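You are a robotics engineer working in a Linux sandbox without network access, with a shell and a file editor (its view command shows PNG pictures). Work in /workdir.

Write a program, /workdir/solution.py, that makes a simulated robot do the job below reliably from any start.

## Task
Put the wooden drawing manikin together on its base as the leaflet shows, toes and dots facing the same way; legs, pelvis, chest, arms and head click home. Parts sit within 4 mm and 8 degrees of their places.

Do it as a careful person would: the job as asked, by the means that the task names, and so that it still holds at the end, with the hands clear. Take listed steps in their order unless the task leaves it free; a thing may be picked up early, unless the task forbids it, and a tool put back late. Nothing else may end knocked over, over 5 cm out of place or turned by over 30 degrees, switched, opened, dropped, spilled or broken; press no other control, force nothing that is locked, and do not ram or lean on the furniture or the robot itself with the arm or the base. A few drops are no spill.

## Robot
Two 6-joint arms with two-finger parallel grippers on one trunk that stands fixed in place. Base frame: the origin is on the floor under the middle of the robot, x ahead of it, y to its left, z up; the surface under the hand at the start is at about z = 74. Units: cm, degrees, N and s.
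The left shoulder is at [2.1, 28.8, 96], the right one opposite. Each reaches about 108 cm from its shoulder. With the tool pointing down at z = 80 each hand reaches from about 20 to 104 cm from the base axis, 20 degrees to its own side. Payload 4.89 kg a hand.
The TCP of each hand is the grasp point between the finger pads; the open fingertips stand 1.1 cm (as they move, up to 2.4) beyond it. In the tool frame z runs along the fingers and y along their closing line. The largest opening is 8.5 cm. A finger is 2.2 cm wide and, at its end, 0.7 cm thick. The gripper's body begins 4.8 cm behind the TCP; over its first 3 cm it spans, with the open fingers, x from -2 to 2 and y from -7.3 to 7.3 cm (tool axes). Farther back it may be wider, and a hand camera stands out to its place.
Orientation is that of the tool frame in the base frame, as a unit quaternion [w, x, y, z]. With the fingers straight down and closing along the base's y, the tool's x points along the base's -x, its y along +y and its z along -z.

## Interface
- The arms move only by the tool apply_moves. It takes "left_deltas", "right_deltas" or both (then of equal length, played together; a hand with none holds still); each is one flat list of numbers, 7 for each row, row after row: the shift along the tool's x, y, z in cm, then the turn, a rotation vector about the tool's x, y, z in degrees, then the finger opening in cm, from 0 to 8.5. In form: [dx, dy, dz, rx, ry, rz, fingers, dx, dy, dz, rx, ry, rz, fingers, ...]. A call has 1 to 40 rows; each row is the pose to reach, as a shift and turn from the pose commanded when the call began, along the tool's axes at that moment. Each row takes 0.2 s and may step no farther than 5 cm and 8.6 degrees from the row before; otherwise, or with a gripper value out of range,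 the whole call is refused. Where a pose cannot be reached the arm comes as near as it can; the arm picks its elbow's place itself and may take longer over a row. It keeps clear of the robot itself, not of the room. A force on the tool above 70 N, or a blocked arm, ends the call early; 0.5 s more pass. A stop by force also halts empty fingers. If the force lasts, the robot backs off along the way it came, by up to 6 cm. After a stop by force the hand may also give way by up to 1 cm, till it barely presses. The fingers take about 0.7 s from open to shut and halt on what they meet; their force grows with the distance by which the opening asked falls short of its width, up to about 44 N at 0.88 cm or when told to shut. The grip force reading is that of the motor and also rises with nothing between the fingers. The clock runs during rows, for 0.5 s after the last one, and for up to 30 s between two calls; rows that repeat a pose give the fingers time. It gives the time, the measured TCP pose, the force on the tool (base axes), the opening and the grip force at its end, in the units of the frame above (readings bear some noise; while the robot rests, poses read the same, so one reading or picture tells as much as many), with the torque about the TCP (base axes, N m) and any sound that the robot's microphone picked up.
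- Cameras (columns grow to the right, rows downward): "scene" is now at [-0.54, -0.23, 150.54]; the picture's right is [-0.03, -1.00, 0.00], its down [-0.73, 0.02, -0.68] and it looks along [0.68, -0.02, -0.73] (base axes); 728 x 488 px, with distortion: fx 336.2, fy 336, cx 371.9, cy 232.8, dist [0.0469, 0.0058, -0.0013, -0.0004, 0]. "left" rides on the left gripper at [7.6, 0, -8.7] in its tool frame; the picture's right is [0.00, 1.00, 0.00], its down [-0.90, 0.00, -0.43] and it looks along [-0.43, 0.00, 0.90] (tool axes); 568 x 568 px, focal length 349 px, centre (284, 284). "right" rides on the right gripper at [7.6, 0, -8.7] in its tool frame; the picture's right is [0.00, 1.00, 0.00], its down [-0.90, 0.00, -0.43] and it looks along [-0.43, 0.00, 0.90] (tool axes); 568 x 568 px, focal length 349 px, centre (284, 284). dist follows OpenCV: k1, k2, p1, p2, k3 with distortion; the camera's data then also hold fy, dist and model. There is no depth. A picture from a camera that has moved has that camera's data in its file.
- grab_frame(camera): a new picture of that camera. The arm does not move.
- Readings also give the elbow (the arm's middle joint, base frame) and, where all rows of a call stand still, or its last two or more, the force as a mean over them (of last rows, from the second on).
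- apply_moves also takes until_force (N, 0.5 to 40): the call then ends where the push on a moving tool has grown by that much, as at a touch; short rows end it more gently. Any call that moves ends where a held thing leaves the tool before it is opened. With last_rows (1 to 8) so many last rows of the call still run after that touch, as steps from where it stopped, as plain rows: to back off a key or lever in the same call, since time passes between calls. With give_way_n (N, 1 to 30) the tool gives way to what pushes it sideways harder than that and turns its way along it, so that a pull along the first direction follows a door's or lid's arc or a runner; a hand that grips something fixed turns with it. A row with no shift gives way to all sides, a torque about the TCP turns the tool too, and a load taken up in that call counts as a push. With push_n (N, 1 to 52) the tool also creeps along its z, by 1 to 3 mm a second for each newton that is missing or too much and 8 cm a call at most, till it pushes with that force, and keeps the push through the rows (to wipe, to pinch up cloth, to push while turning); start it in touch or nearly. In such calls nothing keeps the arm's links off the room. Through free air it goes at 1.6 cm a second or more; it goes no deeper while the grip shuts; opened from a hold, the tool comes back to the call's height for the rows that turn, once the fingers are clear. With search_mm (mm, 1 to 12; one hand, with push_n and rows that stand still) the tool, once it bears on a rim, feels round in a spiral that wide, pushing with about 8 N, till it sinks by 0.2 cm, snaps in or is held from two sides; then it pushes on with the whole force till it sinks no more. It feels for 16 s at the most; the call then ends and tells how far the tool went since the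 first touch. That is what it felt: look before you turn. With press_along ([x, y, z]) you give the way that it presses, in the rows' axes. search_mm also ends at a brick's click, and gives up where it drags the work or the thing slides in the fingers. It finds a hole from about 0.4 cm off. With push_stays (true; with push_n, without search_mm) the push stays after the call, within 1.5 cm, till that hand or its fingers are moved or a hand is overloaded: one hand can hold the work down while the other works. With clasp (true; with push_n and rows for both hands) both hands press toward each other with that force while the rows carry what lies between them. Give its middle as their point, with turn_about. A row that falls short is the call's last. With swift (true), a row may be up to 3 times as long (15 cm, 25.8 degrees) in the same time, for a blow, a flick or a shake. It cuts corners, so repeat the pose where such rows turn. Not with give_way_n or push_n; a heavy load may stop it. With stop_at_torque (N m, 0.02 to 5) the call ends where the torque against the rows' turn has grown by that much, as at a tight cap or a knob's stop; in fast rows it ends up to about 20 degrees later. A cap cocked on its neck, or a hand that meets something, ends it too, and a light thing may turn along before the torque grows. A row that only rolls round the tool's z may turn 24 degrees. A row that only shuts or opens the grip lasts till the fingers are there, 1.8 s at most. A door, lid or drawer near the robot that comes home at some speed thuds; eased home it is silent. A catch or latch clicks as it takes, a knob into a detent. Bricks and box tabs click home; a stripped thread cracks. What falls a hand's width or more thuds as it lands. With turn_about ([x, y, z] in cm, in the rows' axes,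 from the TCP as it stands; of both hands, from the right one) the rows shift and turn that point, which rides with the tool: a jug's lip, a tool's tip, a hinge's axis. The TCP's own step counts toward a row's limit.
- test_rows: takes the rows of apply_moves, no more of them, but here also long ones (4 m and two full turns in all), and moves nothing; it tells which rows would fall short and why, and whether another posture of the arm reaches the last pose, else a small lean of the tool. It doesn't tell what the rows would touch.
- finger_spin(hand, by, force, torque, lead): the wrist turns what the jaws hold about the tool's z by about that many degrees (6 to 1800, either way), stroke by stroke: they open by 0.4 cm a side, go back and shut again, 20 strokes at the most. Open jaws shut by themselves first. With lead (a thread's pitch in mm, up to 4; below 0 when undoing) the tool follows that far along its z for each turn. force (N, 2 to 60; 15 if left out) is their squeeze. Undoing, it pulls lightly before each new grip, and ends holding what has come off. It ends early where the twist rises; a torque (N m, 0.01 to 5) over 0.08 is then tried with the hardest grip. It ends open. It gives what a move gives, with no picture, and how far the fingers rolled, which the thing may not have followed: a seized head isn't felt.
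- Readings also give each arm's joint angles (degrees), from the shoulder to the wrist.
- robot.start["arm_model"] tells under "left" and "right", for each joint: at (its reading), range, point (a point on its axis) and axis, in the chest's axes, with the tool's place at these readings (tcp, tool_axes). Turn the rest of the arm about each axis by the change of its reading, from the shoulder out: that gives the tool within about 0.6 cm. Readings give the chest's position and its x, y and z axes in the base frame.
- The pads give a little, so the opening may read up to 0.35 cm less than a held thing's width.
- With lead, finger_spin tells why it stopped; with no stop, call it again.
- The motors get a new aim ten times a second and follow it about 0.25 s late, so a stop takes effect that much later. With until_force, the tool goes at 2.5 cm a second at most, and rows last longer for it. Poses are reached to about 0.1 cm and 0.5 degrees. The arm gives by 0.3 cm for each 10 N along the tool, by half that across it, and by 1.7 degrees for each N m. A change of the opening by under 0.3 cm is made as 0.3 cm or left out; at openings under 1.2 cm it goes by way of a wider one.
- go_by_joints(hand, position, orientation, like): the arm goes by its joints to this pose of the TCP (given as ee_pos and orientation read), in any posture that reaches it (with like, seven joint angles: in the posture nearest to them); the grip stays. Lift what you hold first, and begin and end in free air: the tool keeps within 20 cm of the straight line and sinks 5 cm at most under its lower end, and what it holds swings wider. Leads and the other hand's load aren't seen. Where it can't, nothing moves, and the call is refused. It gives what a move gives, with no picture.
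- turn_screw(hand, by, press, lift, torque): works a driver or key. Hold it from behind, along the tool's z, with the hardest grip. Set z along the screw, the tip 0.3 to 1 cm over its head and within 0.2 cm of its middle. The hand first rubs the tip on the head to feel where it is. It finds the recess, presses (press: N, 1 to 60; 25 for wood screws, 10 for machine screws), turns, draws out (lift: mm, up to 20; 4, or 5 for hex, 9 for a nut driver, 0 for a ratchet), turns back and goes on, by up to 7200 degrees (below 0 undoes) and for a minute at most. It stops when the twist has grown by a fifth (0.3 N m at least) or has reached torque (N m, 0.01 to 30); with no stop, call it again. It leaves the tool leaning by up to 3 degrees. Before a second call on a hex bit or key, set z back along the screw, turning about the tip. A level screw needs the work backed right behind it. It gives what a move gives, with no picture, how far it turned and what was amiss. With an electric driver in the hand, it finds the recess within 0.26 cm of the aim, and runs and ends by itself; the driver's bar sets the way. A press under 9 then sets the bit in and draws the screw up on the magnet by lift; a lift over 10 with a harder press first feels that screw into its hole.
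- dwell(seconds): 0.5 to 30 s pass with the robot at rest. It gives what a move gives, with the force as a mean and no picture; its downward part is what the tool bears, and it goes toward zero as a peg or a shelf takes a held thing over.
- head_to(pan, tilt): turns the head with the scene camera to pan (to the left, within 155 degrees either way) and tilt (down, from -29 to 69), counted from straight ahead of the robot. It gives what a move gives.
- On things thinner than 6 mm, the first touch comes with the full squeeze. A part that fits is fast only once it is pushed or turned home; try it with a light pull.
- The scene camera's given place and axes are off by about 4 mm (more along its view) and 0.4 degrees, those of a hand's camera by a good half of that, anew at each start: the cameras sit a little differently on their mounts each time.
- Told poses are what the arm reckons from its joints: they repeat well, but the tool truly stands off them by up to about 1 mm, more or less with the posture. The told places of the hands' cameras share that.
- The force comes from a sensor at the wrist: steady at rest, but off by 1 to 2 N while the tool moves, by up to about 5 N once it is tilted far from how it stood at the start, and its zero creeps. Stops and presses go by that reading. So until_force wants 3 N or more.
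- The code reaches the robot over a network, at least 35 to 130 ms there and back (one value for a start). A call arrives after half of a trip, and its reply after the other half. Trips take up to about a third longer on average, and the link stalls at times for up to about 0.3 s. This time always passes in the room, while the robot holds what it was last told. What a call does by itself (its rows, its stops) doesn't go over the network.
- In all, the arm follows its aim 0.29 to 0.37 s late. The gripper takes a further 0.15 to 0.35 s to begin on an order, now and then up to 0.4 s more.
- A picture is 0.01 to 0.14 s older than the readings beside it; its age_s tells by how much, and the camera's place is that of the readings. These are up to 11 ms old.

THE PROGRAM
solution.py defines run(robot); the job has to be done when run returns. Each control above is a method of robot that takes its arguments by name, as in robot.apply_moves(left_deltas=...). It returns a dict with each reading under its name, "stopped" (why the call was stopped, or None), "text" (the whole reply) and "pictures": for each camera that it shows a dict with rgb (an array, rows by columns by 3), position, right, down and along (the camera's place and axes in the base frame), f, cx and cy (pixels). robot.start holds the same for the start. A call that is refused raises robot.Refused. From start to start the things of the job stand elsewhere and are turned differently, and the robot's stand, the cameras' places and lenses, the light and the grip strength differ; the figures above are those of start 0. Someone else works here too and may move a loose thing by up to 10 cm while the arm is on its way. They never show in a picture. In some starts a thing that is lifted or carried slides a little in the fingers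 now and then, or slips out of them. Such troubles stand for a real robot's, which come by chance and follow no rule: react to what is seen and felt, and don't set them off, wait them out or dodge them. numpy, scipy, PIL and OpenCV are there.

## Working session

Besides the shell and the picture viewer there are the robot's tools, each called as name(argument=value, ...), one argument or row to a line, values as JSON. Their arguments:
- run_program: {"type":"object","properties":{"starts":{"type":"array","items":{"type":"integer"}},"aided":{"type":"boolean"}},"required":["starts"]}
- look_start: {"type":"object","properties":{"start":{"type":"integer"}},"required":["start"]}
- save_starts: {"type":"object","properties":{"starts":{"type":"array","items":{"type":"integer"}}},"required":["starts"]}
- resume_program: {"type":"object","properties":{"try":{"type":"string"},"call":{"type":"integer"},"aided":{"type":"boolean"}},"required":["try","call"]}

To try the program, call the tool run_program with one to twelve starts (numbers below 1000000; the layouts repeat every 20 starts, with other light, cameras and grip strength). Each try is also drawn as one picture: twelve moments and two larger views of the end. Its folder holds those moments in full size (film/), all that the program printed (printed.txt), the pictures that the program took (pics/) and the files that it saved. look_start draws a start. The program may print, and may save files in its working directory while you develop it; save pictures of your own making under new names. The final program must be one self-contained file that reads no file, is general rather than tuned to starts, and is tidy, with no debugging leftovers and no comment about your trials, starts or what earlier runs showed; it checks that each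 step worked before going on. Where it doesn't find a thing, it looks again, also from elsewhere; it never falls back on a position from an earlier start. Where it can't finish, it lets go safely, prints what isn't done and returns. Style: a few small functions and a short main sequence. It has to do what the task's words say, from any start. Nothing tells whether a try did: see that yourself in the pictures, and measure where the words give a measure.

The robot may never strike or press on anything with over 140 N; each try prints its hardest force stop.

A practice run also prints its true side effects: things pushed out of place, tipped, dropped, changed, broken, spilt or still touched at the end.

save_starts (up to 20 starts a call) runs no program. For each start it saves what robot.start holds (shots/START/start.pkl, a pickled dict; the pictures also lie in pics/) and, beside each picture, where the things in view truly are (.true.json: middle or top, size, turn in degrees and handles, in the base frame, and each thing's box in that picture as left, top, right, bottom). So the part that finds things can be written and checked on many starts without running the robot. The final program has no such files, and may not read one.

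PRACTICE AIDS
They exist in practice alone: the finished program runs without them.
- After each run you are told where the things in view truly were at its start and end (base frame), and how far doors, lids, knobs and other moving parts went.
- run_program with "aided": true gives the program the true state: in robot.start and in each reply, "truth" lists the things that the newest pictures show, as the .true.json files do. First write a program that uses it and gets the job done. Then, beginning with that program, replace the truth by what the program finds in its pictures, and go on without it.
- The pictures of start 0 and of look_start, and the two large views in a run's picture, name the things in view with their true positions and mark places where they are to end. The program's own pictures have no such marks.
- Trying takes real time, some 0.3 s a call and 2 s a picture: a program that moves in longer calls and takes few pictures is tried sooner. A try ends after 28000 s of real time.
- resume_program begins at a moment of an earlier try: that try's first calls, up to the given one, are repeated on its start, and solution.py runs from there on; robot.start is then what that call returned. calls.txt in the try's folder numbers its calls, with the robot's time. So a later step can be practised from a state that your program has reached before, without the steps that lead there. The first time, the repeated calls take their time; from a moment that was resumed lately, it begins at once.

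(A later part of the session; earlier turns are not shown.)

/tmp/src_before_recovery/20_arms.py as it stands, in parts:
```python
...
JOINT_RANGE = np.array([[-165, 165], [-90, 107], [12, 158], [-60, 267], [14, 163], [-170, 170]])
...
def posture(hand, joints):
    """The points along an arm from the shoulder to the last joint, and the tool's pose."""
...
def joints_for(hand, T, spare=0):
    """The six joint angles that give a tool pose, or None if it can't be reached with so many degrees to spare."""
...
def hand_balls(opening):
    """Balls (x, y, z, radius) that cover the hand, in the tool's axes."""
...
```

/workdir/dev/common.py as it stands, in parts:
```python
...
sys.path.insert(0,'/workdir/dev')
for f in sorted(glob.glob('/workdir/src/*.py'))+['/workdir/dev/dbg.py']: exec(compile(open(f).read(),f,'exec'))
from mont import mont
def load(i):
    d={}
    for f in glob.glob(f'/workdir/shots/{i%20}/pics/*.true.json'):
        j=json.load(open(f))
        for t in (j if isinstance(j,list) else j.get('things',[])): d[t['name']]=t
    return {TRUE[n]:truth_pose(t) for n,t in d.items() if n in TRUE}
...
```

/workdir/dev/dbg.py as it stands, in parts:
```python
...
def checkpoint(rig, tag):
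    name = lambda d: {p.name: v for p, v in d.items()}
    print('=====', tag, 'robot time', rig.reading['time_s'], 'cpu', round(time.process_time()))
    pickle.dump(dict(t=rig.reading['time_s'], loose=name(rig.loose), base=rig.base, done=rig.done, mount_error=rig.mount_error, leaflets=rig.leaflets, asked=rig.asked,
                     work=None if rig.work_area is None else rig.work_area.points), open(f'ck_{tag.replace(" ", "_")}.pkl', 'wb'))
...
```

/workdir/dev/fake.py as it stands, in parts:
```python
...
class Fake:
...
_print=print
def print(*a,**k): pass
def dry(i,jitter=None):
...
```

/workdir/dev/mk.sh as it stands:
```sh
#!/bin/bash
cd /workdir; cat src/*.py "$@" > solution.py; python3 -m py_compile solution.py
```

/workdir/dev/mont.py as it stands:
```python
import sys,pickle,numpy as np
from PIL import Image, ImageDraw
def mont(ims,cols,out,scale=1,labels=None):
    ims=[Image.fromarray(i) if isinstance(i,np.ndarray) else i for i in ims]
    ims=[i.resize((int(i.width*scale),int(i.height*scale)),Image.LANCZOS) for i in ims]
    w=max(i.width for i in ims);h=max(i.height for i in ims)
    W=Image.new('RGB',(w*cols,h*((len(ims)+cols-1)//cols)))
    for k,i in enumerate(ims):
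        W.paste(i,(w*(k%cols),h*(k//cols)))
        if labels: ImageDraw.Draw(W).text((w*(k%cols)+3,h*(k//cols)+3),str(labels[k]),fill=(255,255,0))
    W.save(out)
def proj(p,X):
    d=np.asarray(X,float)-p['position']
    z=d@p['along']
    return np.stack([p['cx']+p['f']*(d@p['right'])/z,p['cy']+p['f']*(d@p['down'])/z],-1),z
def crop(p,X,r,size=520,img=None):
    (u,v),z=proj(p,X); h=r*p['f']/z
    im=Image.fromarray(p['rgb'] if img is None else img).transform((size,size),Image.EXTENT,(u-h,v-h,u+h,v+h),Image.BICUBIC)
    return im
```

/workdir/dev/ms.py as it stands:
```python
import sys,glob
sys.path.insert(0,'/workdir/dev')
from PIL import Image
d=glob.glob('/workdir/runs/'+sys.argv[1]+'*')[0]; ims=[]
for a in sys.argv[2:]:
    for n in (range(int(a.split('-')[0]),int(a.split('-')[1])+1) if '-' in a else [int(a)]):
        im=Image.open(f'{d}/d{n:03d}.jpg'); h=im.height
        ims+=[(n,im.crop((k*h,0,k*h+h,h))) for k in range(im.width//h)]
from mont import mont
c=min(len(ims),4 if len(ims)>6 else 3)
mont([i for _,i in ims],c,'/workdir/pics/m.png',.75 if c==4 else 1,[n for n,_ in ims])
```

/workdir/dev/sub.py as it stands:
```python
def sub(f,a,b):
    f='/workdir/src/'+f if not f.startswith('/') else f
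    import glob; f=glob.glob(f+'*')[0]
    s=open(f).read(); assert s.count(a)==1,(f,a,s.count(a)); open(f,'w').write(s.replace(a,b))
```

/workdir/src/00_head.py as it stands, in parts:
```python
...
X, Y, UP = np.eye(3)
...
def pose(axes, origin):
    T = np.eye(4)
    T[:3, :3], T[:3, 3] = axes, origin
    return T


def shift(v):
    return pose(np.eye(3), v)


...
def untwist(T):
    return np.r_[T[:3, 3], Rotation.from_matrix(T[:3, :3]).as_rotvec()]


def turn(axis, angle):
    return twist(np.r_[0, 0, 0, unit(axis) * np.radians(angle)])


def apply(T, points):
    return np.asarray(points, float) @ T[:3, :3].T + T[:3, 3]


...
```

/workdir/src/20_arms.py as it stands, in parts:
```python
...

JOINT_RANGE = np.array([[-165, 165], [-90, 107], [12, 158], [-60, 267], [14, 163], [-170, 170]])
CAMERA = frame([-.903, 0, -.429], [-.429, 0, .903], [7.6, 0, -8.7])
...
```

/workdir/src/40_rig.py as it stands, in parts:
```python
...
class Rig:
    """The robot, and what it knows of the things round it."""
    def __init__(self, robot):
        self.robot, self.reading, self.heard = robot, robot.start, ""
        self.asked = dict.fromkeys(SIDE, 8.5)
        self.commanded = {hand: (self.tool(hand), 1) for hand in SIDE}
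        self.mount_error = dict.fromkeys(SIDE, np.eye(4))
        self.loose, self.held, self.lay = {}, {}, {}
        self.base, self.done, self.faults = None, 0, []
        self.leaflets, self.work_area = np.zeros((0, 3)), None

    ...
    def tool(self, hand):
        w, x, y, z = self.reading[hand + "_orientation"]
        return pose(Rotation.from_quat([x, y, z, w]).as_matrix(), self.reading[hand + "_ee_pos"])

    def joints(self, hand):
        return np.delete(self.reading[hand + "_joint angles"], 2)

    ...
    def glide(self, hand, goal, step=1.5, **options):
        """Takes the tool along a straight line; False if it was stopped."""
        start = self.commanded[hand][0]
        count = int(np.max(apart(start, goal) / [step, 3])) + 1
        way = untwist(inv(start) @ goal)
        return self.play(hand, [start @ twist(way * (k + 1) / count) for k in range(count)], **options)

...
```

```bash
cd /workdir && echo 43; tail -22 runs/028_start43/log.txt | cut -c1-200; tail -8 runs/028_start43/calls.txt | cut -c1-250; echo 69; tail -42 runs/028_start69/log.txt | cut -c1-170; echo 68; tail -18 runs/028_start68/log.txt | cut -c1-170
```

```text
43
38 held pelvis m=0.92 d=[0.10 0.01 -0.13 | -0.3 0.2 -0.3] 0.61 [0.02 0.08 0.13 | -0.1 -0.3 0.3]
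39 examine pelvis m=0.97 d=[-0.03 0.04 0.02 | 0.1 0.5 -0.1] 0.97 0.97 0.97 
40 before grip pelvis m=0.99 d=[0.03 -0.08 0.03 | -0.0 0.3 0.3] 
gripped t 699.3 [89.04 -1.43 76.3 ] F [-0.1, 2.1, -0.8] T [-0.25, 0.04, 0.0] w 5.37 g 37.7 stop  {}
41 held pelvis m=0.84 d=[-0.02 -0.02 -0.23 | -0.8 -1.2 -0.2] 0.27 [-0.16 0.04 0.14 | 0.5 0.9 1.0]
FORCED DROP pelvis 0
42 left pelvis m=0.14 d=[-0.10 0.20 0.09 | -3.5 -2.9 -0.2] 0.82 
   sits [0.13 0.19 0.13 | -2.4 -3.8 -0.1] [72.99 3.03 73.99 | -0.0 -0.1 -22.0]
Trouble: the pelvis is not in its place
43 survey head m=0.00 d=[0.00 0.00 0.00 | -0.0 0.0 -0.0] 0.00 0.00 0.00 0.00 0.00 0.00 
44 survey head m=0.00 d=[0.00 0.00 -0.00 | -0.0 -0.0 -0.0] 0.00 0.00 0.00 0.00 0.00 0.00 
===== pelvis robot time 808.8 cpu 208
45 examine chest m=0.96 d=[-0.00 0.00 0.01 | -0.1 -0.5 -0.0] 0.96 0.96 0.96 
46 before grip chest m=0.87 d=[0.00 -0.00 -0.05 | -0.1 0.5 -0.1] 
gripped t 860.4 [90.72 18.27 76.41] F [-2.3, 0.9, 6.2] T [-0.33, -0.18, -0.13] w 5.81 g 37.0 stop  {}
47 held chest m=0.82 d=[0.06 -0.02 -0.08 | -0.3 0.2 -0.9] 0.00 [0.04 -0.06 0.07 | 0.4 0.3 0.8]
48 examine pelvis m=0.99 d=[-0.02 0.00 0.03 | -0.0 -0.1 0.1] 0.99 0.99 0.99 
49 before grip pelvis m=0.91 d=[0.01 0.04 -0.04 | -0.1 0.4 -0.0] 
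gripped t 901.5 [95.34 20.72 76.41] F [-2.5, 1.8, 3.3] T [-0.26, 0.08, -0.18] w 5.37 g 37.8 stop  {}
50 held pelvis m=0.68 d=[-0.03 0.04 -0.04 | -0.0 0.1 0.4] 0.00 [0.04 0.04 0.02 | -0.3 0.2 -0.4]
Trouble: the left hand did not arrive: None
Not done: the pelvis is not on; the waist ball is not on; the chest is not on; the bent arm is not on; the straight arm is not on; the head is not on
359 899.4 s apply_moves
360 901.5 s apply_moves
361 904.2 s apply_moves
362 904.3 s grab_frame
363 911.0 s apply_moves
364 913.5 s apply_moves
365 914.8 s apply_moves
366 916.1 s apply_moves
69
   off [0.01 -0.07 1.09 | -0.1 -0.2 -0.2]
71 held chest m=0.92 d=[0.01 -0.02 -0.01 | 0.1 0.0 0.1] 0.96 [0.02 -0.02 -0.00 | -0.1 -0.0 -0.1]
   off [0.01 -0.06 0.02 | -0.1 -0.2 -0.1]
touch h=0.14 t 1181.6 [73.33  3.78 99.18] F [-1.9, -0.8, 2.3] T [0.01, -0.22, -0.03] w 5.56 g 32.1 stop stopped in row 16  {}
press 18 dz=-0.12 t 1191.7 [73.35  3.73 99.06] F [-3.1, -0.7, 20.4] T [0.1, -0.26, -0.08] w 5.56 g 31.8 stop  {'heard': 'snap'}
72 left chest m=0.93 d=[-0.02 -0.02 0.01 | -0.0 0.0 -1.2] 0.89 
   sits [-0.01 -0.02 0.03 | -0.1 0.0 -1.1] [73.20 3.14 74.02 | -0.1 -0.1 -21.4]
Trouble: the right hand has no clear way
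73 survey straight arm m=0.00 d=[0.00 -0.00 -0.00 | -0.0 -0.0 0.0] 0.00 0.00 0.00 
===== bent arm robot time 1236.4 cpu 244
74 examine 
Trouble: the bent arm is not where it was
75 survey head m=0.00 d=[-0.00 0.00 0.00 | 0.0 -0.0 0.0] 0.00 0.00 0.00 
===== bent arm robot time 1283.2 cpu 259
76 examine bent arm m=0.89 d=[0.00 0.02 0.02 | -0.1 0.6 -0.0] 0.90 0.90 0.90 
77 before grip bent arm m=0.81 d=[-0.03 -0.18 -0.04 | 0.6 -0.5 -0.0] 
gripped t 1320.0 [ 75.35 -21.29  76.66] F [0.2, -0.1, 0.4] T [0.03, 0.02, 0.0] w 1.6 g 31.9 stop  {}
78 held bent arm m=0.81 d=[-0.03 0.09 -0.07 | -1.2 -0.4 0.3] 0.00 [0.10 -0.05 0.12 | -0.4 -1.2 -0.4]
FORCED DROP bent arm 2
79 held bent arm m=0.48 d=[0.14 0.03 -0.06 | 0.1 2.3 -0.3] 0.94 [-0.60 -0.01 -0.11 | 0.5 6.8 2.2]
   off [1.92 -0.45 1.57 | -1.3 1.8 7.1]
80 held bent arm m=0.47 d=[-0.28 0.01 -0.01 | -4.5 0.5 -1.0] 0.92 [-0.09 0.18 0.15 | 4.5 6.8 -1.1]
   off [-0.13 -0.16 -0.02 | -5.4 -1.3 6.3]
81 held bent arm m=0.49 d=[0.04 0.12 0.00 | -2.5 0.7 -0.6] 0.93 [0.01 0.08 0.01 | 2.5 -0.2 -0.7]
   off [-0.01 0.06 0.00 | -2.5 -0.3 -0.8]
82 held bent arm m=0.53 d=[-0.31 -0.01 -0.17 | -5.7 3.4 1.8] 0.89 [0.04 0.20 0.05 | 6.4 -4.9 0.1]
   off [0.12 0.28 0.05 | -5.9 1.8 -5.4]
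83 held bent arm m=0.82 d=[0.07 0.23 -0.06 | -6.4 2.8 -1.3] 0.89 [0.05 0.25 -0.09 | 7.1 -0.5 -0.4]
   off [-0.09 -0.09 -0.01 | -7.0 0.3 -1.5]
84 held bent arm m=0.84 d=[0.01 0.01 -0.01 | -0.6 0.3 -0.2] 0.89 [0.01 0.02 -0.02 | 0.6 -0.1 -0.0]
   off [0.03 -0.01 0.02 | -0.7 0.2 -0.2]
touch h=0.14 t 1370.8 [77.44  0.67 98.92] F [-0.9, 2.3, 6.8] T [-0.4, 0.41, -0.52] w 1.76 g 31.6 stop stopped in row 21  {}
press 8 dz=-0.20 t 1375.0 [77.41  0.67 98.72] F [-0.6, 2.2, 14.6] T [-0.16, 0.62, -0.48] w 1.76 g 31.8 stop  {'heard': 'snap'}
85 left bent arm m=0.76 d=[0.09 -0.05 -0.09 | 0.5 1.7 -1.3] 0.84 
   sits [-0.00 0.03 0.01 | -0.3 1.6 -1.1] [73.17 3.16 74.03 | -0.0 -0.0 -21.9]
===== straight arm robot time 1386.7 cpu 269
Trouble: the right hand has no clear way
Trouble: the right hand has no clear way
Trouble: the right hand has no clear way
Trouble: the right hand has no clear way
Trouble: the right hand has no clear way
Not done: the straight arm is not on; the head is not on
68
Trouble: the chest is not in its place
69 survey head m=0.00 d=[-0.00 -0.00 0.00 | -0.0 0.0 -0.0] 0.00 0.00 0.00 0.00 
===== chest robot time 1229.5 cpu 263
70 examine 
Trouble: the chest is not where it was
71 survey head m=0.00 d=[-0.00 0.00 -0.00 | 0.0 0.0 0.0] 0.00 0.00 0.00 0.00 
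===== chest robot time 1286.9 cpu 283
72 examine 
Trouble: the chest is not where it was
73 survey head m=0.00 d=[0.00 -0.00 0.00 | 0.0 0.0 -0.0] 0.00 0.00 0.00 0.00 
===== chest robot time 1345.1 cpu 299
74 examine 
Trouble: the chest is not where it was
75 survey head m=0.00 d=[0.00 0.00 0.00 | 0.0 -0.0 -0.0] 0.00 0.00 0.00 0.00 
===== chest robot time 1403.3 cpu 314
76 examine 
Trouble: the chest is not where it was
Not done: the chest is not on; the bent arm is not on; the straight arm is not on; the head is not on
```

View /workdir/runs/028_start43/film.png

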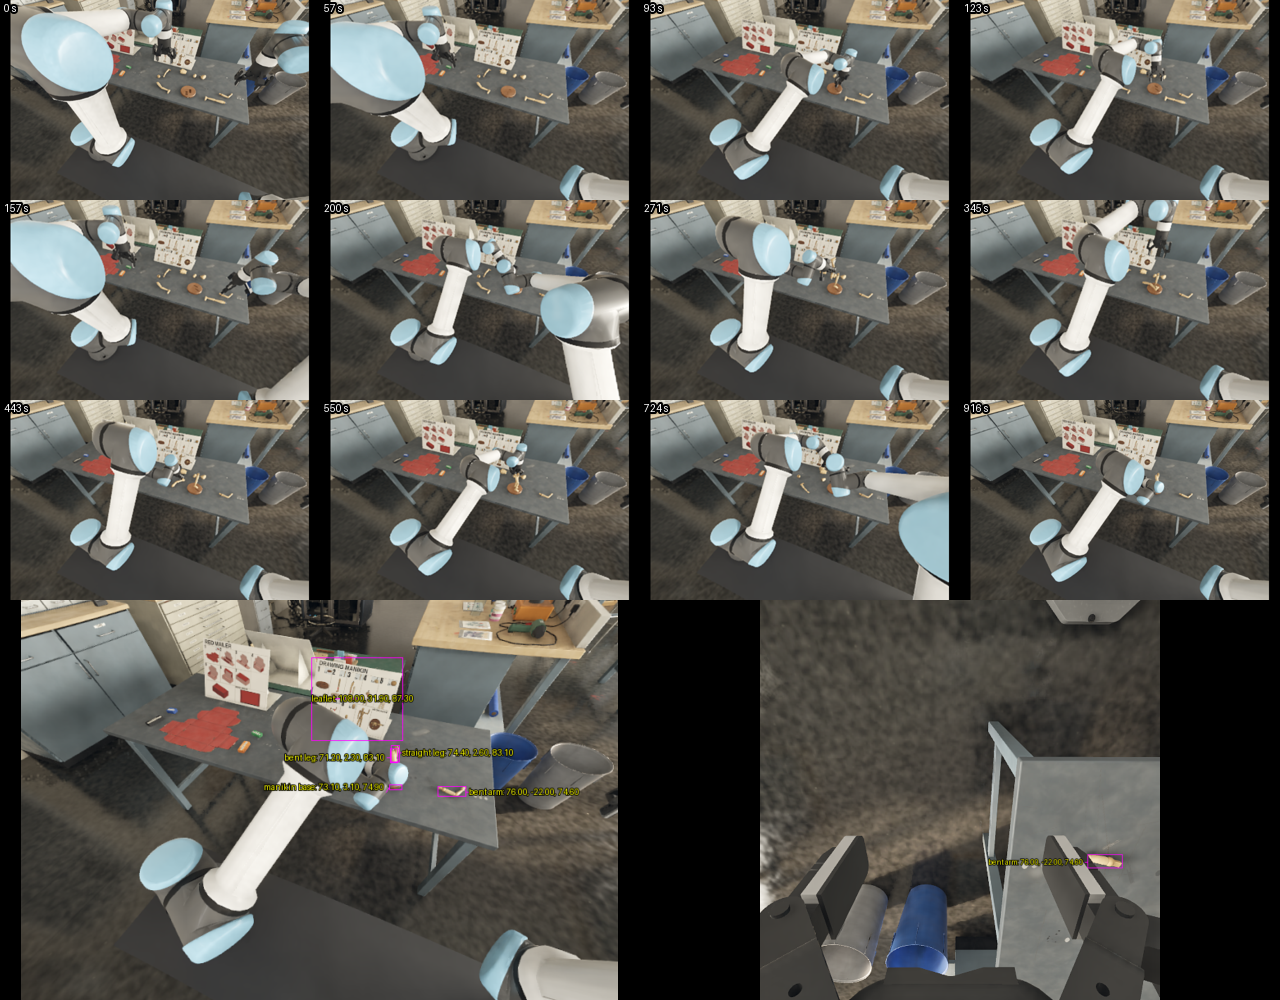

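```bash
cd /workdir && tail -3 runs/028_start69/calls.txt; grep -n "119[0-9]\.\|120[0-9]\." runs/028_start69/calls.txt | tail -12; cat > solution.py <<'EOF'
def run(robot):
    print(robot.start["text"][:1500])
EOF
```

```text
608 1381.7 s grab_frame
609 1381.8 s grab_frame
610 1386.7 s apply_moves
509:509 1190.3 s apply_moves
510:510 1191.7 s apply_moves
511:511 1193.5 s apply_moves
512:512 1195.9 s apply_moves
513:513 1198.6 s apply_moves
514:514 1198.7 s grab_frame
515:515 1198.8 s grab_frame
516:516 1204.7 s apply_moves
517:517 1206.3 s apply_moves
```

resume_program(
  try="runs/028_start43",
  call=363,
)

```text
start 43: the program ran to its end; ended at 911 s after 0 calls; force stops 0; side effects: mk pelvis is still touched; picture: runs/029_start43/film.png
truly, at the start (base frame, cm): manikin base middle [67.6, 7.5, 74.9], turned -77.0 degrees; waist ball middle [76.6, 38.2, 74.9], turned 11.0 degrees; straight leg middle [65.0, -14.7, 75.1], turned -92.0 degrees; bent leg middle [64.4, 29.9, 75.1], turned -101.0 degrees; pelvis block middle [90.3, -0.1, 75.1], turned 153.0 degrees; chest block middle [90.9, 18.6, 75.7], turned 177.0 degrees; straight arm middle [84.0, 32.6, 74.7], turned -92.0 degrees; bent arm middle [76.0, -22.0, 74.6], turned -105.0 degrees; manikin head middle [88.7, 6.3, 75.4], turned -84.0 degrees
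truly, at the end (base frame, cm): manikin base middle [73.1, 3.1, 74.9], turned -22.0 degrees; waist ball middle [76.6, 38.2, 74.9], turned 11.0 degrees; straight leg middle [74.4, 2.6, 83.1], turned -22.0 degrees; bent leg middle [71.2, 2.3, 83.1], turned -20.0 degrees; chest block middle [86.1, 27.0, 75.7], turned 178.0 degrees; straight arm middle [65.0, 27.0, 74.7], turned -32.0 degrees; bent arm middle [76.0, -22.0, 74.6], turned -105.0 degrees; leaflet middle [108.0, 31.9, 87.3], turned -93.0 degrees
truly, parts that move: red mailer right inner wall turns from 90 (shut) to 0 (open) degrees: 0 at the start, 0 to 0 on the way, 0 at the end
time_s: 911.0
left_ee_pos: [76.61, 20.69, 81.53]
left_orientation: [-0.012, 0.586, 0.667, 0.46]
left_contact_force: [-2.7, 1.8, 4.8]
left_mean force: [-2.71, 1.82, 4.91]
left_wrist_torque: [-0.61, 0.2, -0.37]
left_gripper_width: 5.37
left_grasp_force: 38.1
left_joint angles: [20.9, 52.4, 0.0, 89.2, 166.4, 140.7, -73.6]
left_elbow: [37.2, 29.31, 121.9]
right_ee_pos: [50.01, -47.98, 104.02]
right_orientation: [0.001, -0.002, 1.0, 0.0]
right_contact_force: [-0.2, -0.1, -0.1]
right_mean force: [-0.45, -0.38, 0.09]
right_wrist_torque: [0.04, -0.01, 0.01]
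right_gripper_width: 8.51
right_grasp_force: 0.0
right_joint angles: [-25.3, -7.6, 0.0, 112.3, 104.8, 90.0, -25.5]
right_elbow: [1.2, -38.99, 138.12]
left joints allow a turn about the tool's z of: [100.0, -250.0]
chest position: [-0.01, -0.01, 96.0]
chest axes: [[1.0, 0.0, 0.0], [0.0, 1.0, 0.0], [0.0, 0.0, 1.0]]
head pan, tilt: [20.8, 50.4]
```

```bash
cd /workdir && cat > /tmp/probe.py <<'EOF'
def run(robot):
    rig=Rig(robot); q0=rig.joints('left'); T0=rig.tool('left')
    def test(q):
        v=untwist(inv(T0)@posture('left',q)[1])
        r=robot.test_rows(left_deltas=np.r_[v[:3],np.degrees(v[3:]),0].tolist()); return r
    for d in ([0,0,0,0,5,0],[0,0,0,0,12,0],[0,0,8,0,5,0],[-5,0,8,10,5,0]):
        print(q0+d, {k:v for k,v in test(q0+d).items() if k!='pictures'})
    for by in ((-5,0,0),(-10,0,0),(-15,0,0),(-10,5,0)):
        v=untwist(inv(T0)@shift(by)@T0); print(by, joints_for('left',shift(by)@T0), robot.test_rows(left_deltas=np.r_[v[:3],np.degrees(v[3:]),0].tolist())['text'])
EOF
dev/mk.sh dev/dbg.py /tmp/probe.py
```

```text
(no output)
```

resume_program(
  try="runs/028_start43",
  call=363,
)

```text
start 43: the program ran to its end; ended at 911 s after 8 calls; force stops 0; side effects: mk pelvis is still touched; picture: runs/030_start43/film.png
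truly, at the start (base frame, cm): manikin base middle [67.6, 7.5, 74.9], turned -77.0 degrees; waist ball middle [76.6, 38.2, 74.9], turned 11.0 degrees; straight leg middle [65.0, -14.7, 75.1], turned -92.0 degrees; bent leg middle [64.4, 29.9, 75.1], turned -101.0 degrees; pelvis block middle [90.3, -0.1, 75.1], turned 153.0 degrees; chest block middle [90.9, 18.6, 75.7], turned 177.0 degrees; straight arm middle [84.0, 32.6, 74.7], turned -92.0 degrees; bent arm middle [76.0, -22.0, 74.6], turned -105.0 degrees; manikin head middle [88.7, 6.3, 75.4], turned -84.0 degrees
truly, at the end (base frame, cm): manikin base middle [73.1, 3.1, 74.9], turned -22.0 degrees; straight leg middle [74.4, 2.6, 83.1], turned -22.0 degrees; bent leg middle [71.2, 2.3, 83.1], turned -20.0 degrees; pelvis block middle [76.8, 20.1, 81.1], turned 172.0 degrees; chest block middle [86.1, 27.0, 75.7], turned 178.0 degrees; straight arm middle [65.0, 27.0, 74.7], turned -32.0 degrees; bent arm middle [76.0, -22.0, 74.6], turned -105.0 degrees; leaflet middle [108.0, 31.9, 87.3], turned -93.0 degrees
[ 20.9  52.4  89.2 166.4 145.7 -73.6] {'stopped': None, 'text': 'every row is in reach', 'every row is in reach': ''}
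[ 20.9  52.4  89.2 166.4 152.7 -73.6] {'stopped': None, 'text': 'every row is in reach', 'every row is in reach': ''}
[ 20.9  52.4  97.2 166.4 145.7 -73.6] {'stopped': None, 'text': 'every row is in reach', 'every row is in reach': ''}
[ 15.9  52.4  97.2 176.4 145.7 -73.6] {'stopped': None, 'text': 'every row is in reach', 'every row is in reach': ''}
(-5, 0, 0) [ 22.553  48.511  97.62  168.931 141.289 -71.108] every row is in reach
(-10, 0, 0) [ 24.43   44.99  105.438 171.024 141.983 -68.297] every row is in reach
(-15, 0, 0) [ 26.605  41.687 112.661 172.283 142.701 -64.936] every row is in reach
(-10, 5, 0) [ 19.795  44.336 109.824 180.033 140.152 -75.078] every row is in reach
```

```bash
cd /workdir && cat > /tmp/probe.py <<'EOF'
def run(robot):
    rig=Rig(robot); q0=rig.joints('left'); T0=rig.tool('left')
    print([l for l in robot.start['text'].split('\n') if not l.startswith(('right','chest','head'))])
    for by in ((-2,0,0),(-5,0,0),(0,0,-2),(0,3,0),(0,-3,0),(0,0,5)):
        v=untwist(inv(T0)@shift(by)@T0); print(by, joints_for('left',shift(by)@T0), robot.test_rows(left_deltas=np.r_[v[:3],np.degrees(v[3:]),0].tolist())['text'][:300])
    for a in (-5,-10,-20):
        T=pose((turn(UP,a)@T0)[:3,:3],T0[:3,3]); v=untwist(inv(T0)@T); print(a, joints_for('left',T,-30), robot.test_rows(left_deltas=np.r_[v[:3],np.degrees(v[3:]),0].tolist())['text'][:300])
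EOF
dev/mk.sh dev/dbg.py /tmp/probe.py
```

```text
(no output)
```

resume_program(
  try="runs/028_start43",
  call=364,
)

```text
start 43: the program ran to its end; ended at 914 s after 9 calls; force stops 0; side effects: mk pelvis is still touched; picture: runs/031_start43/film.png
truly, at the start (base frame, cm): manikin base middle [67.6, 7.5, 74.9], turned -77.0 degrees; waist ball middle [76.6, 38.2, 74.9], turned 11.0 degrees; straight leg middle [65.0, -14.7, 75.1], turned -92.0 degrees; bent leg middle [64.4, 29.9, 75.1], turned -101.0 degrees; pelvis block middle [90.3, -0.1, 75.1], turned 153.0 degrees; chest block middle [90.9, 18.6, 75.7], turned 177.0 degrees; straight arm middle [84.0, 32.6, 74.7], turned -92.0 degrees; bent arm middle [76.0, -22.0, 74.6], turned -105.0 degrees; manikin head middle [88.7, 6.3, 75.4], turned -84.0 degrees
truly, at the end (base frame, cm): straight leg middle [74.4, 2.6, 83.1], turned -22.0 degrees; bent leg middle [71.2, 2.3, 83.1], turned -20.0 degrees; pelvis block middle [72.0, 20.8, 78.6], turned 149.0 degrees; chest block middle [86.1, 27.0, 75.7], turned 178.0 degrees; bent arm middle [76.0, -22.0, 74.6], turned -105.0 degrees; leaflet middle [108.0, 31.9, 87.3], turned -93.0 degrees
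['time_s: 913.5', 'left_ee_pos: [72.12, 21.18, 79.28]', 'left_orientation: [-0.212, 0.723, 0.445, 0.484]', 'left_contact_force: [-2.8, 1.2, 6.1]', 'left_wrist_torque: [-0.73, 0.31, -0.38]', 'left_gripper_width: 5.37', 'left_grasp_force: 37.9', 'left_joint angles: [24.1, 55.7, 0.0, 93.0, 169.4, 151.9, -105.3]', 'left_elbow: [37.82, 27.0, 119.91]', "left hand out of reach, approached as far as the arm can: row 9 (row 9: the arm would meet the robot's body; short by 1.0 cm and 7.0 degrees)", "left joints allow a turn about the tool's z of: [70.0, -280.0]"]
(-2, 0, 0) [  24.793   54.291   96.304  169.925  152.099 -103.691] left hand would fall short: row 1 (row 1: the arm would meet the robot's body; short by 1.1 cm and 0.0 degrees; no clear posture reaches the last pose from here; it does with the tool turned by [2.0, 7.0, 13.0] degrees about the base axes)
(-5, 0, 0) [  25.982   52.227  101.075  170.481  152.471 -101.263] left hand would fall short: row 1 (row 1: the arm would meet the robot's body; short by 4.2 cm and 0.0 degrees; no clear posture reaches the last pose from here; it does with the tool turned by [2.0, 7.0, 13.0] degrees about the base axes)
(0, 0, -2) [  24.053   58.046   92.254  170.937  151.846 -105.171] every row is in reach
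(0, 3, 0) [  21.576   55.517   95.509  175.849  150.888 -109.94 ] every row is in reach
(0, -3, 0) [  26.417   56.078   90.113  162.569  152.597 -100.359] left hand would fall short: row 1 (row 1: the arm would meet the robot's body; short by 2.9 cm and 0.0 degrees; no clear posture reaches the last pose from here; it does with the tool turned by [2.0, 7.0, 13.0] degrees about the base axes)
(0, 0, 5) [  24.053   50.087   94.197  164.92   151.846 -105.171] left hand would fall short: row 1 (row 1: the arm would meet the robot's body; short by 3.9 cm and 0.0 degrees; no clear posture reaches the last pose from here; it does with the tool turned by [2.0, 7.0, 13.0] degrees about the base axes)
-5 [  23.659   56.464   94.936  180.762  149.558 -115.169] every row is in reach
-10 [  23.093   57.023   96.748  190.615  146.51  -123.982] every row is in reach
-20 [  21.4     57.479  100.467  206.097  138.557 -138.167] every row is in reach
```

```bash
cd /workdir && cat > /tmp/probe.py <<'EOF'
import re
def run(robot):
    rig=Rig(robot); rng=np.random.default_rng(0); out=[]
    rig.glide('left',posture('left',[24,52,93,175,135,-105])[1]); rig.glide('left',posture('left',[10,35,93,150,110,-30])[1])
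    T0=rig.tool('left'); print(rig.joints('left'))
    for k in range(500):
        q=np.array([rng.uniform(0,25),rng.uniform(30,55),rng.uniform(70,100),rng.uniform(40,230),rng.uniform(125,161),rng.uniform(-160,130)])
        T=posture('left',q)[1]; q2=joints_for('left',T)
        if q2 is None or norm(q2-q)>1: continue
        v=untwist(inv(T0)@T); t=robot.test_rows(left_deltas=np.r_[v[:3],np.degrees(v[3:]),0].tolist())['text']; out.append((q,t))
    pickle.dump(out,open('probe.pkl','wb')); print(Counter(t[:75] for _,t in out))
EOF
dev/mk.sh dev/dbg.py /tmp/probe.py; sed -i 's/dict.fromkeys(SIDE, 8.5)/{"left":0,"right":8.5}/' solution.py
```

```text
(no output)
```

resume_program(
  try="runs/028_start43",
  call=364,
)

```text
start 43: the program ran to its end; ended at 949 s after 503 calls; force stops 0; side effects: mk pelvis is still touched; picture: runs/032_start43/film.png
truly, at the start (base frame, cm): manikin base middle [67.6, 7.5, 74.9], turned -77.0 degrees; waist ball middle [76.6, 38.2, 74.9], turned 11.0 degrees; straight leg middle [65.0, -14.7, 75.1], turned -92.0 degrees; bent leg middle [64.4, 29.9, 75.1], turned -101.0 degrees; pelvis block middle [90.3, -0.1, 75.1], turned 153.0 degrees; chest block middle [90.9, 18.6, 75.7], turned 177.0 degrees; straight arm middle [84.0, 32.6, 74.7], turned -92.0 degrees; bent arm middle [76.0, -22.0, 74.6], turned -105.0 degrees; manikin head middle [88.7, 6.3, 75.4], turned -84.0 degrees
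truly, at the end (base frame, cm): manikin base middle [73.1, 3.1, 74.9], turned -22.0 degrees; waist ball middle [76.6, 38.2, 74.9], turned 11.0 degrees; straight leg middle [74.4, 2.6, 83.1], turned -22.0 degrees; bent leg middle [71.2, 2.3, 83.1], turned -20.0 degrees; pelvis block middle [77.6, 23.8, 89.5], turned -123.0 degrees; chest block middle [86.1, 27.0, 75.7], turned 178.0 degrees; straight arm middle [65.0, 27.0, 74.7], turned -32.0 degrees; bent arm middle [76.0, -22.0, 74.6], turned -105.0 degrees; manikin head middle [79.9, 15.1, 75.4], turned -114.0 degrees; leaflet middle [108.0, 31.9, 87.3], turned -93.0 degrees
[ 10.1  35.   93.1 150.3 110.2 -30. ]
Counter({'every row is in reach': 433, "left hand would fall short: row 1 (row 1: the arm would meet the robot's bo": 66, 'left hand would fall short: row 1 (row 1: joint 6 at its end (1 is at the s': 1})
```

```bash
cd /workdir && cat > /tmp/t.py <<'EOF'
exec(open('/workdir/dev/common.py').read())
O=pickle.load(open('runs/032_start43/probe.pkl','rb'))
import matplotlib; matplotlib.use('Agg')
EOF
cat > /tmp/t.py <<'EOF'
exec(open('/workdir/dev/common.py').read())
O=pickle.load(open('runs/032_start43/probe.pkl','rb'))
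R=[]
for q,t in O:
    P,T=posture('left',q); seg=np.linspace(P[2],P[3],80); B=hand_balls(5.4); b=apply(T,B[:,:3]); d=cdist(b,seg).min(1)-B[:,3]
    R.append((d.min(),d[-1],d[-7:-2].min(),d[:-7].min(),'body' in t,*q[3:]))
R=np.array(R); bad=R[:,4]>0
print('bad: sorted by min'); print(R[bad][np.argsort(-R[bad,0])][:14].round(1))
print('ok'); print(R[~bad][np.argsort(R[~bad,0])][:10].round(1))
print('min swing of bad',np.sort(R[bad,6])[:8])
EOF
python3 /tmp/t.py
```

```text
bad: sorted by min
[[  10.4   20.3   10.4   14.     1.   210.2  128.1  121. ]
 [   9.8   19.3    9.8   12.4    1.   215.7  133.7  114.7]
 [   9.    16.     9.1    9.     1.    61.4  139.7 -159.9]
 [   8.7   18.2    8.7   11.4    1.   193.5  142.6  126.7]
 [   8.7   17.8    8.7   10.6    1.    57.4  142.7  115.4]
 [   8.1   17.4    8.1   10.3    1.    80.5  147.4  124.2]
 [   8.1   16.7    8.1    9.2    1.    60.   147.6  108.9]
 [   7.9   16.8    7.9    9.4    1.    50.9  149.9  119. ]
 [   7.7   16.9    7.7    9.5    1.    43.6  150.9  126.3]
 [   7.6   15.3    7.7    7.6    1.   107.1  151.2   95.6]
 [   7.6   15.2    7.8    7.6    1.    76.4  150.1 -159.2]
 [   7.6   15.3    7.6    7.6    1.   111.9  152.8   99.5]
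 [   7.4   15.3    7.4    7.4    1.    43.1  154.3  104.7]
 [   7.3   14.8    7.7    7.3    1.    45.4  150.9 -155.4]]
ok
[[  0.5   0.5   6.9  10.1   0.  119.8 159.6 -26.9]
 [  0.7   0.7   6.5   9.5   0.  220.1 158.5 -37.7]
 [  0.8   0.8   7.1  10.4   0.  129.8 157.2 -26.7]
 [  1.    1.    7.3  10.6   0.  175.  155.7 -28.4]
 [  1.    1.    7.2   9.8   0.  205.9 156.5 -21.6]
 [  1.    1.    7.    9.7   0.  218.6 155.3 -31.3]
 [  1.2   1.2   7.3  10.3   0.  106.2 155.1 -23.7]
 [  1.2   1.2   6.8   9.    0.  119.7 160.6 -39.5]
 [  1.3   1.3   6.9   9.    0.   48.7 159.7  -8.4]
 [  1.3   1.3   6.8   8.6   0.  211.6 159.1 -49. ]]
min swing of bad [128.087 133.695 139.65  142.598 142.665 147.399 147.648 149.855]
```

```bash
cd /workdir && cat >> /tmp/t.py <<'EOF'
print()
S=R[(R[:,7]>-125)&(R[:,7]<60)&(R[:,6]>147)]
print(S[np.argsort(S[:,6])][:,4:].round().astype(int).tolist())
EOF
python3 /tmp/t.py | tail -1
```

```text
[[0, 185, 147, -66], [0, 219, 148, -95], [0, 209, 148, -57], [0, 40, 148, -73], [0, 70, 148, 32], [0, 108, 148, 36], [0, 182, 148, -14], [0, 87, 148, -74], [0, 98, 148, -82], [0, 128, 148, 33], [0, 147, 148, -102], [0, 202, 148, -80], [0, 229, 149, -26], [0, 45, 149, -41], [0, 156, 149, 31], [0, 100, 149, -54], [0, 45, 149, -96], [0, 64, 149, 28], [0, 76, 149, -103], [0, 158, 149, -46], [0, 121, 149, -77], [0, 55, 149, -97], [0, 141, 150, -115], [0, 63, 150, -43], [0, 185, 150, 27], [0, 226, 150, 29], [0, 165, 150, 10], [0, 60, 150, 44], [0, 170, 150, 7], [0, 141, 150, -25], [0, 136, 150, -33], [0, 145, 150, 27], [0, 112, 151, -93], [0, 128, 151, -108], [0, 168, 151, -3], [0, 215, 151, -63], [0, 112, 151, 46], [0, 182, 151, 60], [0, 167, 151, -112], [0, 44, 151, -101], [0, 63, 151, 35], [0, 153, 151, -117], [0, 87, 151, -22], [0, 64, 151, -79], [0, 57, 151, -123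], [0, 188, 151, 32], [0, 193, 152, -74], [0, 73, 152, 33], [0, 102, 152, -7], [0, 52, 152, -94], [0, 204, 152, -59], [0, 215, 153, -48], [0, 146, 153, -22], [0, 170, 153, -44], [0, 48, 153, -67], [0, 62, 153, -9], [0, 145, 153, -40], [1, 154, 153, -106], [0, 115, 153, -25], [0, 66, 154, -116], [0, 101, 154, -95], [0, 217, 154, -45], [0, 219, 154, -125], [0, 212, 154, -66], [0, 131, 154, 15], [0, 68, 154, 36], [0, 145, 154, 33], [1, 202, 154, -121], [0, 118, 154, 22], [0, 74, 155, -88], [0, 134, 155, -16], [1, 130, 155, -110], [0, 213, 155, -108], [0, 134, 155, -58], [0, 129, 155, 37], [1, 82, 155, 56], [0, 129, 155, -8], [0, 187, 155, -85], [1, 155, 155, -99], [0, 106, 155, -24], [1, 153, 155, 56], [0, 219, 155, -31], [0, 64, 156, -85], [1, 153, 156, -118], [0, 175, 156, -28], [1, 133, 156, 36], [0, 217, 156, -47], [0, 96, 156, -15], [1, 153, 156, -94], [0, 90, 156, -82], [0, 73, 156, -3], [0, 209, 156, -49], [0, 203, 156, 36], [0, 206, 156, -22], [0, 186, 157, -72], [0, 100, 157, -83], [0, 40, 157, -63], [0, 203, 157, -12], [0, 130, 157, -27], [0, 112, 157, 27], [0, 171, 158, 12], [0, 200, 158, -8], [0, 43, 158, 3], [1, 108, 158, 58], [1, 186, 158, -123], [1, 101, 158, -115], [0, 51, 158, -79], [1, 115, 158, 37], [0, 222, 158, 57], [0, 87, 158, -5], [1, 78, 158, -102], [0, 191, 158, 43], [0, 220, 158, -38], [0, 179, 159, -45], [0, 109, 159, 28], [1, 130, 159, -117], [0, 206, 159, -84], [1, 77, 159, -113], [0, 212, 159, -49], [1, 46, 159, -99], [1, 118, 159, 39], [1, 157, 159, -118], [0, 55, 159, 25], [0, 120, 160, -27], [0, 49, 160, -8], [0, 95, 160, 27], [0, 46, 160, 3], [0, 58, 160, 33], [1, 77, 160, 35], [0, 97, 160, -54], [1, 113, 160, -120], [0, 176, 160, 7], [1, 171, 160, 59], [0, 76, 160, 16], [0, 120, 161, -40], [1, 171, 161, 44], [0, 174, 161, 2]]
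```

```bash
cd /workdir && cat > /tmp/t.py <<'EOF'
exec(open('/workdir/dev/fake.py').read().split("\nif __name__")[0])
JOINT_RANGE[4,1]=int(sys.argv[1])
_am=Fake.apply_moves; S=[]
def am(s,**k):
    r=_am(s,**k); h='left' if 'left_deltas' in k else 'right'; q=np.delete(r[h+'_joint angles'],2); P,T=posture(h,q)
    S.append((q[4],cdist([apply(T,[8.1,0,-9.8])],np.linspace(P[2],P[3],40)).min()-3,s.rig.done,h in s.rig.held,h=='left')); return r
Fake.apply_moves=am
for i in range(10):
    S.clear(); dry(i); A=np.array(S); _print('   max swing',A[A[:,0].argmax()].round(),'min',A[A[:,0].argmin()].round(),'cam',A[A[:,1].argmin()].round())
EOF
export OMP_NUM_THREADS=1; (python3 /tmp/t.py 163 > /tmp/a.txt 2>&1 & python3 /tmp/t.py 148 > /tmp/b.txt 2>&1; wait); grep swing /tmp/a.txt; cut -c1-300 /tmp/b.txt
```

```text
   max swing [132.  14.   2.   0.   1.] min [19. 27.  5.  0.  0.] cam [128.  11.   2.   0.   1.]
   max swing [138.   6.   2.   0.   1.] min [19. 27.  5.  0.  0.] cam [138.   6.   2.   1.   1.]
   max swing [128.  15.   1.   0.   0.] min [19. 27.  5.  0.  0.] cam [90. 15.  0.  0.  1.]
   max swing [128.  15.   1.   0.   0.] min [19. 27.  5.  0.  0.] cam [90. 15.  0.  0.  1.]
   max swing [133.  15.   2.   0.   0.] min [19. 27.  5.  0.  0.] cam [95. 13.  0.  0.  1.]
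   max swing [133.  15.   2.   0.   0.] min [19. 27.  5.  0.  0.] cam [98. 14.  0.  0.  1.]
   max swing [129.  11.   7.   0.   1.] min [22. 27.  5.  0.  0.] cam [123.   7.   7.   0.   1.]
   max swing [140.   9.   2.   0.   1.] min [19. 27.  5.  0.  0.] cam [140.   9.   2.   0.   1.]
   max swing [130.  19.   3.   0.   1.] min [21. 27.  5.  0.  0.] cam [112.  10.   2.   1.   1.]
   max swing [133.  15.   2.   0.   0.] min [19. 27.  5.  0.  0.] cam [90. 14.  2.  1.  0.]
0 None [73.  3.] cpu 27 t 667 n 235 minx 60 (edge 57) maxz 111 slide SL:r46(22/-90/28) BL:r42(22/-90/18) mvP mvC mvSA P:l34(22/110/28) WB:l50(22/110/18) C:l45(22/130/28) BA:r-4(22/-90/28) SA:r-8(22/-90/28) H:r44(22/-110/28)
   max swing [132.  14.   2.   0.   1.] min [19. 27.  5.  0.  0.] cam [128.  11.   2.   0.   1.]
1 None [78.  3.] cpu 11 t 675 n 242 minx 64 (edge 68) maxz 113 mvP slide SL:r46(22/-90/28) BL:r42(22/-90/18) mvC mvSA mvP P:l34(22/110/28) WB:l50(22/110/18) C:l45(22/130/28) BA:r-4(22/-90/28) SA:r7(22/-90/28) H:l44(22/110/28)
   max swing [138.   6.   2.   0.   1.] min [19. 27.  5.  0.  0.] cam [138.   6.   2.   1.   1.]
2 None [73.  3.] cpu 12 t 666 n 236 minx 67 (edge 63) maxz 111 slide SL:r46(22/-90/28) BL:r42(22/-90/18) mvP mvSA mvH P:l34(22/110/28) WB:l50(22/110/18) C:l45(22/130/28) BA:r-4(22/-90/28) SA:r-8(22/-90/28) H:r44(22/-110/28)
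   max swing [128.  15.   1.   0.   0.] min [19. 27.  5.  0.  0.] cam [90. 15.  0.  0.  1.]
3 None [73.  3.] cpu 18 t 688 n 237 minx 64 (edge 60) maxz 111 slide SL:r46(22/-90/28) BL:r42(22/-90/18) mvP mvSA mvH P:l34(22/110/28) WB:l50(22/110/18) C:l45(22/130/28) BA:r-4(22/-90/28) SA:r-3(22/-90/28) H:l44(22/110/28)
   max swing [128.  15.   1.   0.   0.] min [19. 27.  5.  0.  0.] cam [90. 15.  0.  0.  1.]
4 None [73.  3.] cpu 14 t 612 n 217 minx 64 (edge 62) maxz 111 slide SL:r46(22/-90/28) BL:r42(22/-90/18) mvP mvSA P:l29(22/90/28) WB:l50(22/110/18) C:l45(22/130/28) BA:r-4(22/-90/28) SA:r-3(22/-90/28) H:r44(22/-110/28)
   max swing [133.  15.   2.   0.   0.] min [19. 27.  5.  0.  0.] cam [95. 13.  0.  0.  1.]
5 None [73.  3.] cpu 20 t 698 n 247 minx 59 (edge 57) maxz 111 slide SL:r46(22/-90/28) BL:r42(22/-90/18) mvP mvC mvSA mvH P:l24(22/90/28) WB:r50(22/-110/18) C:l45(22/130/28) BA:r-4(22/-90/28) SA:r7(22/-90/28) H:l44(22/110/28)
   max swing [133.  15.   2.   0.   0.] min [19. 27.  5.  0.  0.] cam [98. 14.  0.  0.  1.]
6 None [74.  6.] cpu 17 t 620 n 218 minx 62 (edge 60) maxz 110 slide SL:r46(22/-90/28) BL:r42(22/-90/18) mvP mvSA P:l24(22/90/38) WB:l50(22/110/18) C:l45(22/130/28) BA:r-4(22/-90/28) SA:r7(22/-90/28) H:l44(22/110/28)
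   max swing [129.  11.   7.   0.   1.] min [22. 27.  5.  0.  0.] cam [123.   7.   7.   0.   1.]
7 None [73.  3.] cpu 12 t 652 n 231 minx 59 (edge 58) maxz 111 slide SL:r46(22/-90/28) BL:r42(22/-90/18) mvC mvSA mvH P:l34(22/110/28) WB:r50(22/-110/18) C:l45(22/130/28) BA:r-4(22/-90/28) SA:r-8(22/-90/28) H:r44(22/-110/28)
   max swing [140.   9.   2.   0.   1.] min [19. 27.  5.  0.  0.] cam [140.   9.   2.   0.   1.]
8 None [73. -1.] cpu 17 t 653 n 229 minx 62 (edge 61) maxz 111 slide SL:r46(22/-90/28) BL:r42(22/-90/18) mvP mvC mvSA P:l34(22/110/28) WB:l50(22/110/18) C:l45(22/130/28) BA:r-4(22/-90/28) SA:r7(22/-90/28) H:r44(22/-110/28)
   max swing [130.  19.   3.   0.   1.] min [21. 27.  5.  0.  0.] cam [112.  10.   2.   1.   1.]
9 None [73.  3.] cpu 15 t 652 n 232 minx 62 (edge 58) maxz 111 slide SL:r46(22/-90/28) BL:r42(22/-90/18) mvP mvSA mvH P:l24(22/90/28) WB:r50(22/-110/18) C:l45(22/130/28) BA:r-4(22/-90/28) SA:r-8(22/-90/28) H:l44(22/110/28)
   max swing [133.  15.   2.   0.   0.] min [19. 27.  5.  0.  0.] cam [90. 14.  2.  1.  0.]
```

```bash
cd /workdir && cat > /tmp/ed.py <<'EOF'
import sys; sys.path.insert(0,'/workdir/dev')
from sub import sub
sub('20','[14, 163]','[14, 142]')
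sub('/workdir/dev/dbg.py',"pickle.dump(dict(t=rig.reading['time_s'], ","pickle.dump(dict(t=rig.reading['time_s'], reading={k: v for k, v in rig.reading.items() if k != 'pictures'}, ")
EOF
python3 /tmp/ed.py; cat > solution.py <<'EOF'
import pickle
def run(robot):
    pickle.dump({k:v for k,v in robot.start.items() if k!='pictures'},open('reading.pkl','wb'))
EOF
python3 dev/ms.py 028_start68 69-70
```

```text
(no output)
```

resume_program(
  try="runs/028_start69",
  call=610,
)

```text
start 69: the program ran to its end; ended at 1387 s after 0 calls; force stops 0; side effects: none; picture: runs/033_start69/film.png
truly, at the start (base frame, cm): manikin base middle [69.3, 8.7, 74.9], turned 79.0 degrees; waist ball middle [62.9, -4.4, 74.9], turned 153.0 degrees; straight leg middle [64.9, -18.7, 75.1], turned -101.0 degrees; bent leg middle [62.0, 27.4, 75.1], turned -99.0 degrees; pelvis block middle [89.5, -19.0, 75.1], turned 52.0 degrees; chest block middle [74.0, 50.1, 75.7], turned -50.0 degrees; straight arm middle [75.7, 27.8, 74.7], turned -91.0 degrees; bent arm middle [78.2, -22.1, 74.6], turned -94.0 degrees; manikin head middle [82.3, 14.7, 75.4], turned 81.0 degrees
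truly, at the end (base frame, cm): manikin base middle [73.2, 3.2, 74.9], turned -21.0 degrees; waist ball middle [73.6, 4.2, 93.7], turned -159.0 degrees; straight leg middle [74.5, 2.7, 83.0], turned -21.0 degrees; bent leg middle [71.3, 2.4, 83.0], turned -20.0 degrees; pelvis block middle [73.5, 4.1, 92.9], turned -23.0 degrees; chest block middle [73.5, 4.1, 98.4], turned -22.0 degrees; straight arm middle [65.0, 18.1, 74.7], turned -61.0 degrees; bent arm middle [79.2, 1.8, 102.4], turned -23.0 degrees; manikin head middle [80.0, 21.0, 75.4], turned 141.0 degrees; crayon box middle [68.0, 73.5, 74.8], turned 7.0 degrees
truly, parts that move: red mailer right inner wall turns from 90 (shut) to 0 (open) degrees: 0 at the start, 0 to 0 on the way, 0 at the end; red mailer right wall top turns from 90 (shut) to 0 (open) degrees: -0 at the start, -0 to -0 on the way, -0 at the end; red mailer right back ear turns from 90 (shut) to 0 (open) degrees: 0 at the start, 0 to 0 on the way, 0 at the end; red mailer right outer wall turns from 90 (shut) to 0 (open) degrees: -0 at the start, -0 to -0 on the way, -0 at the end
```

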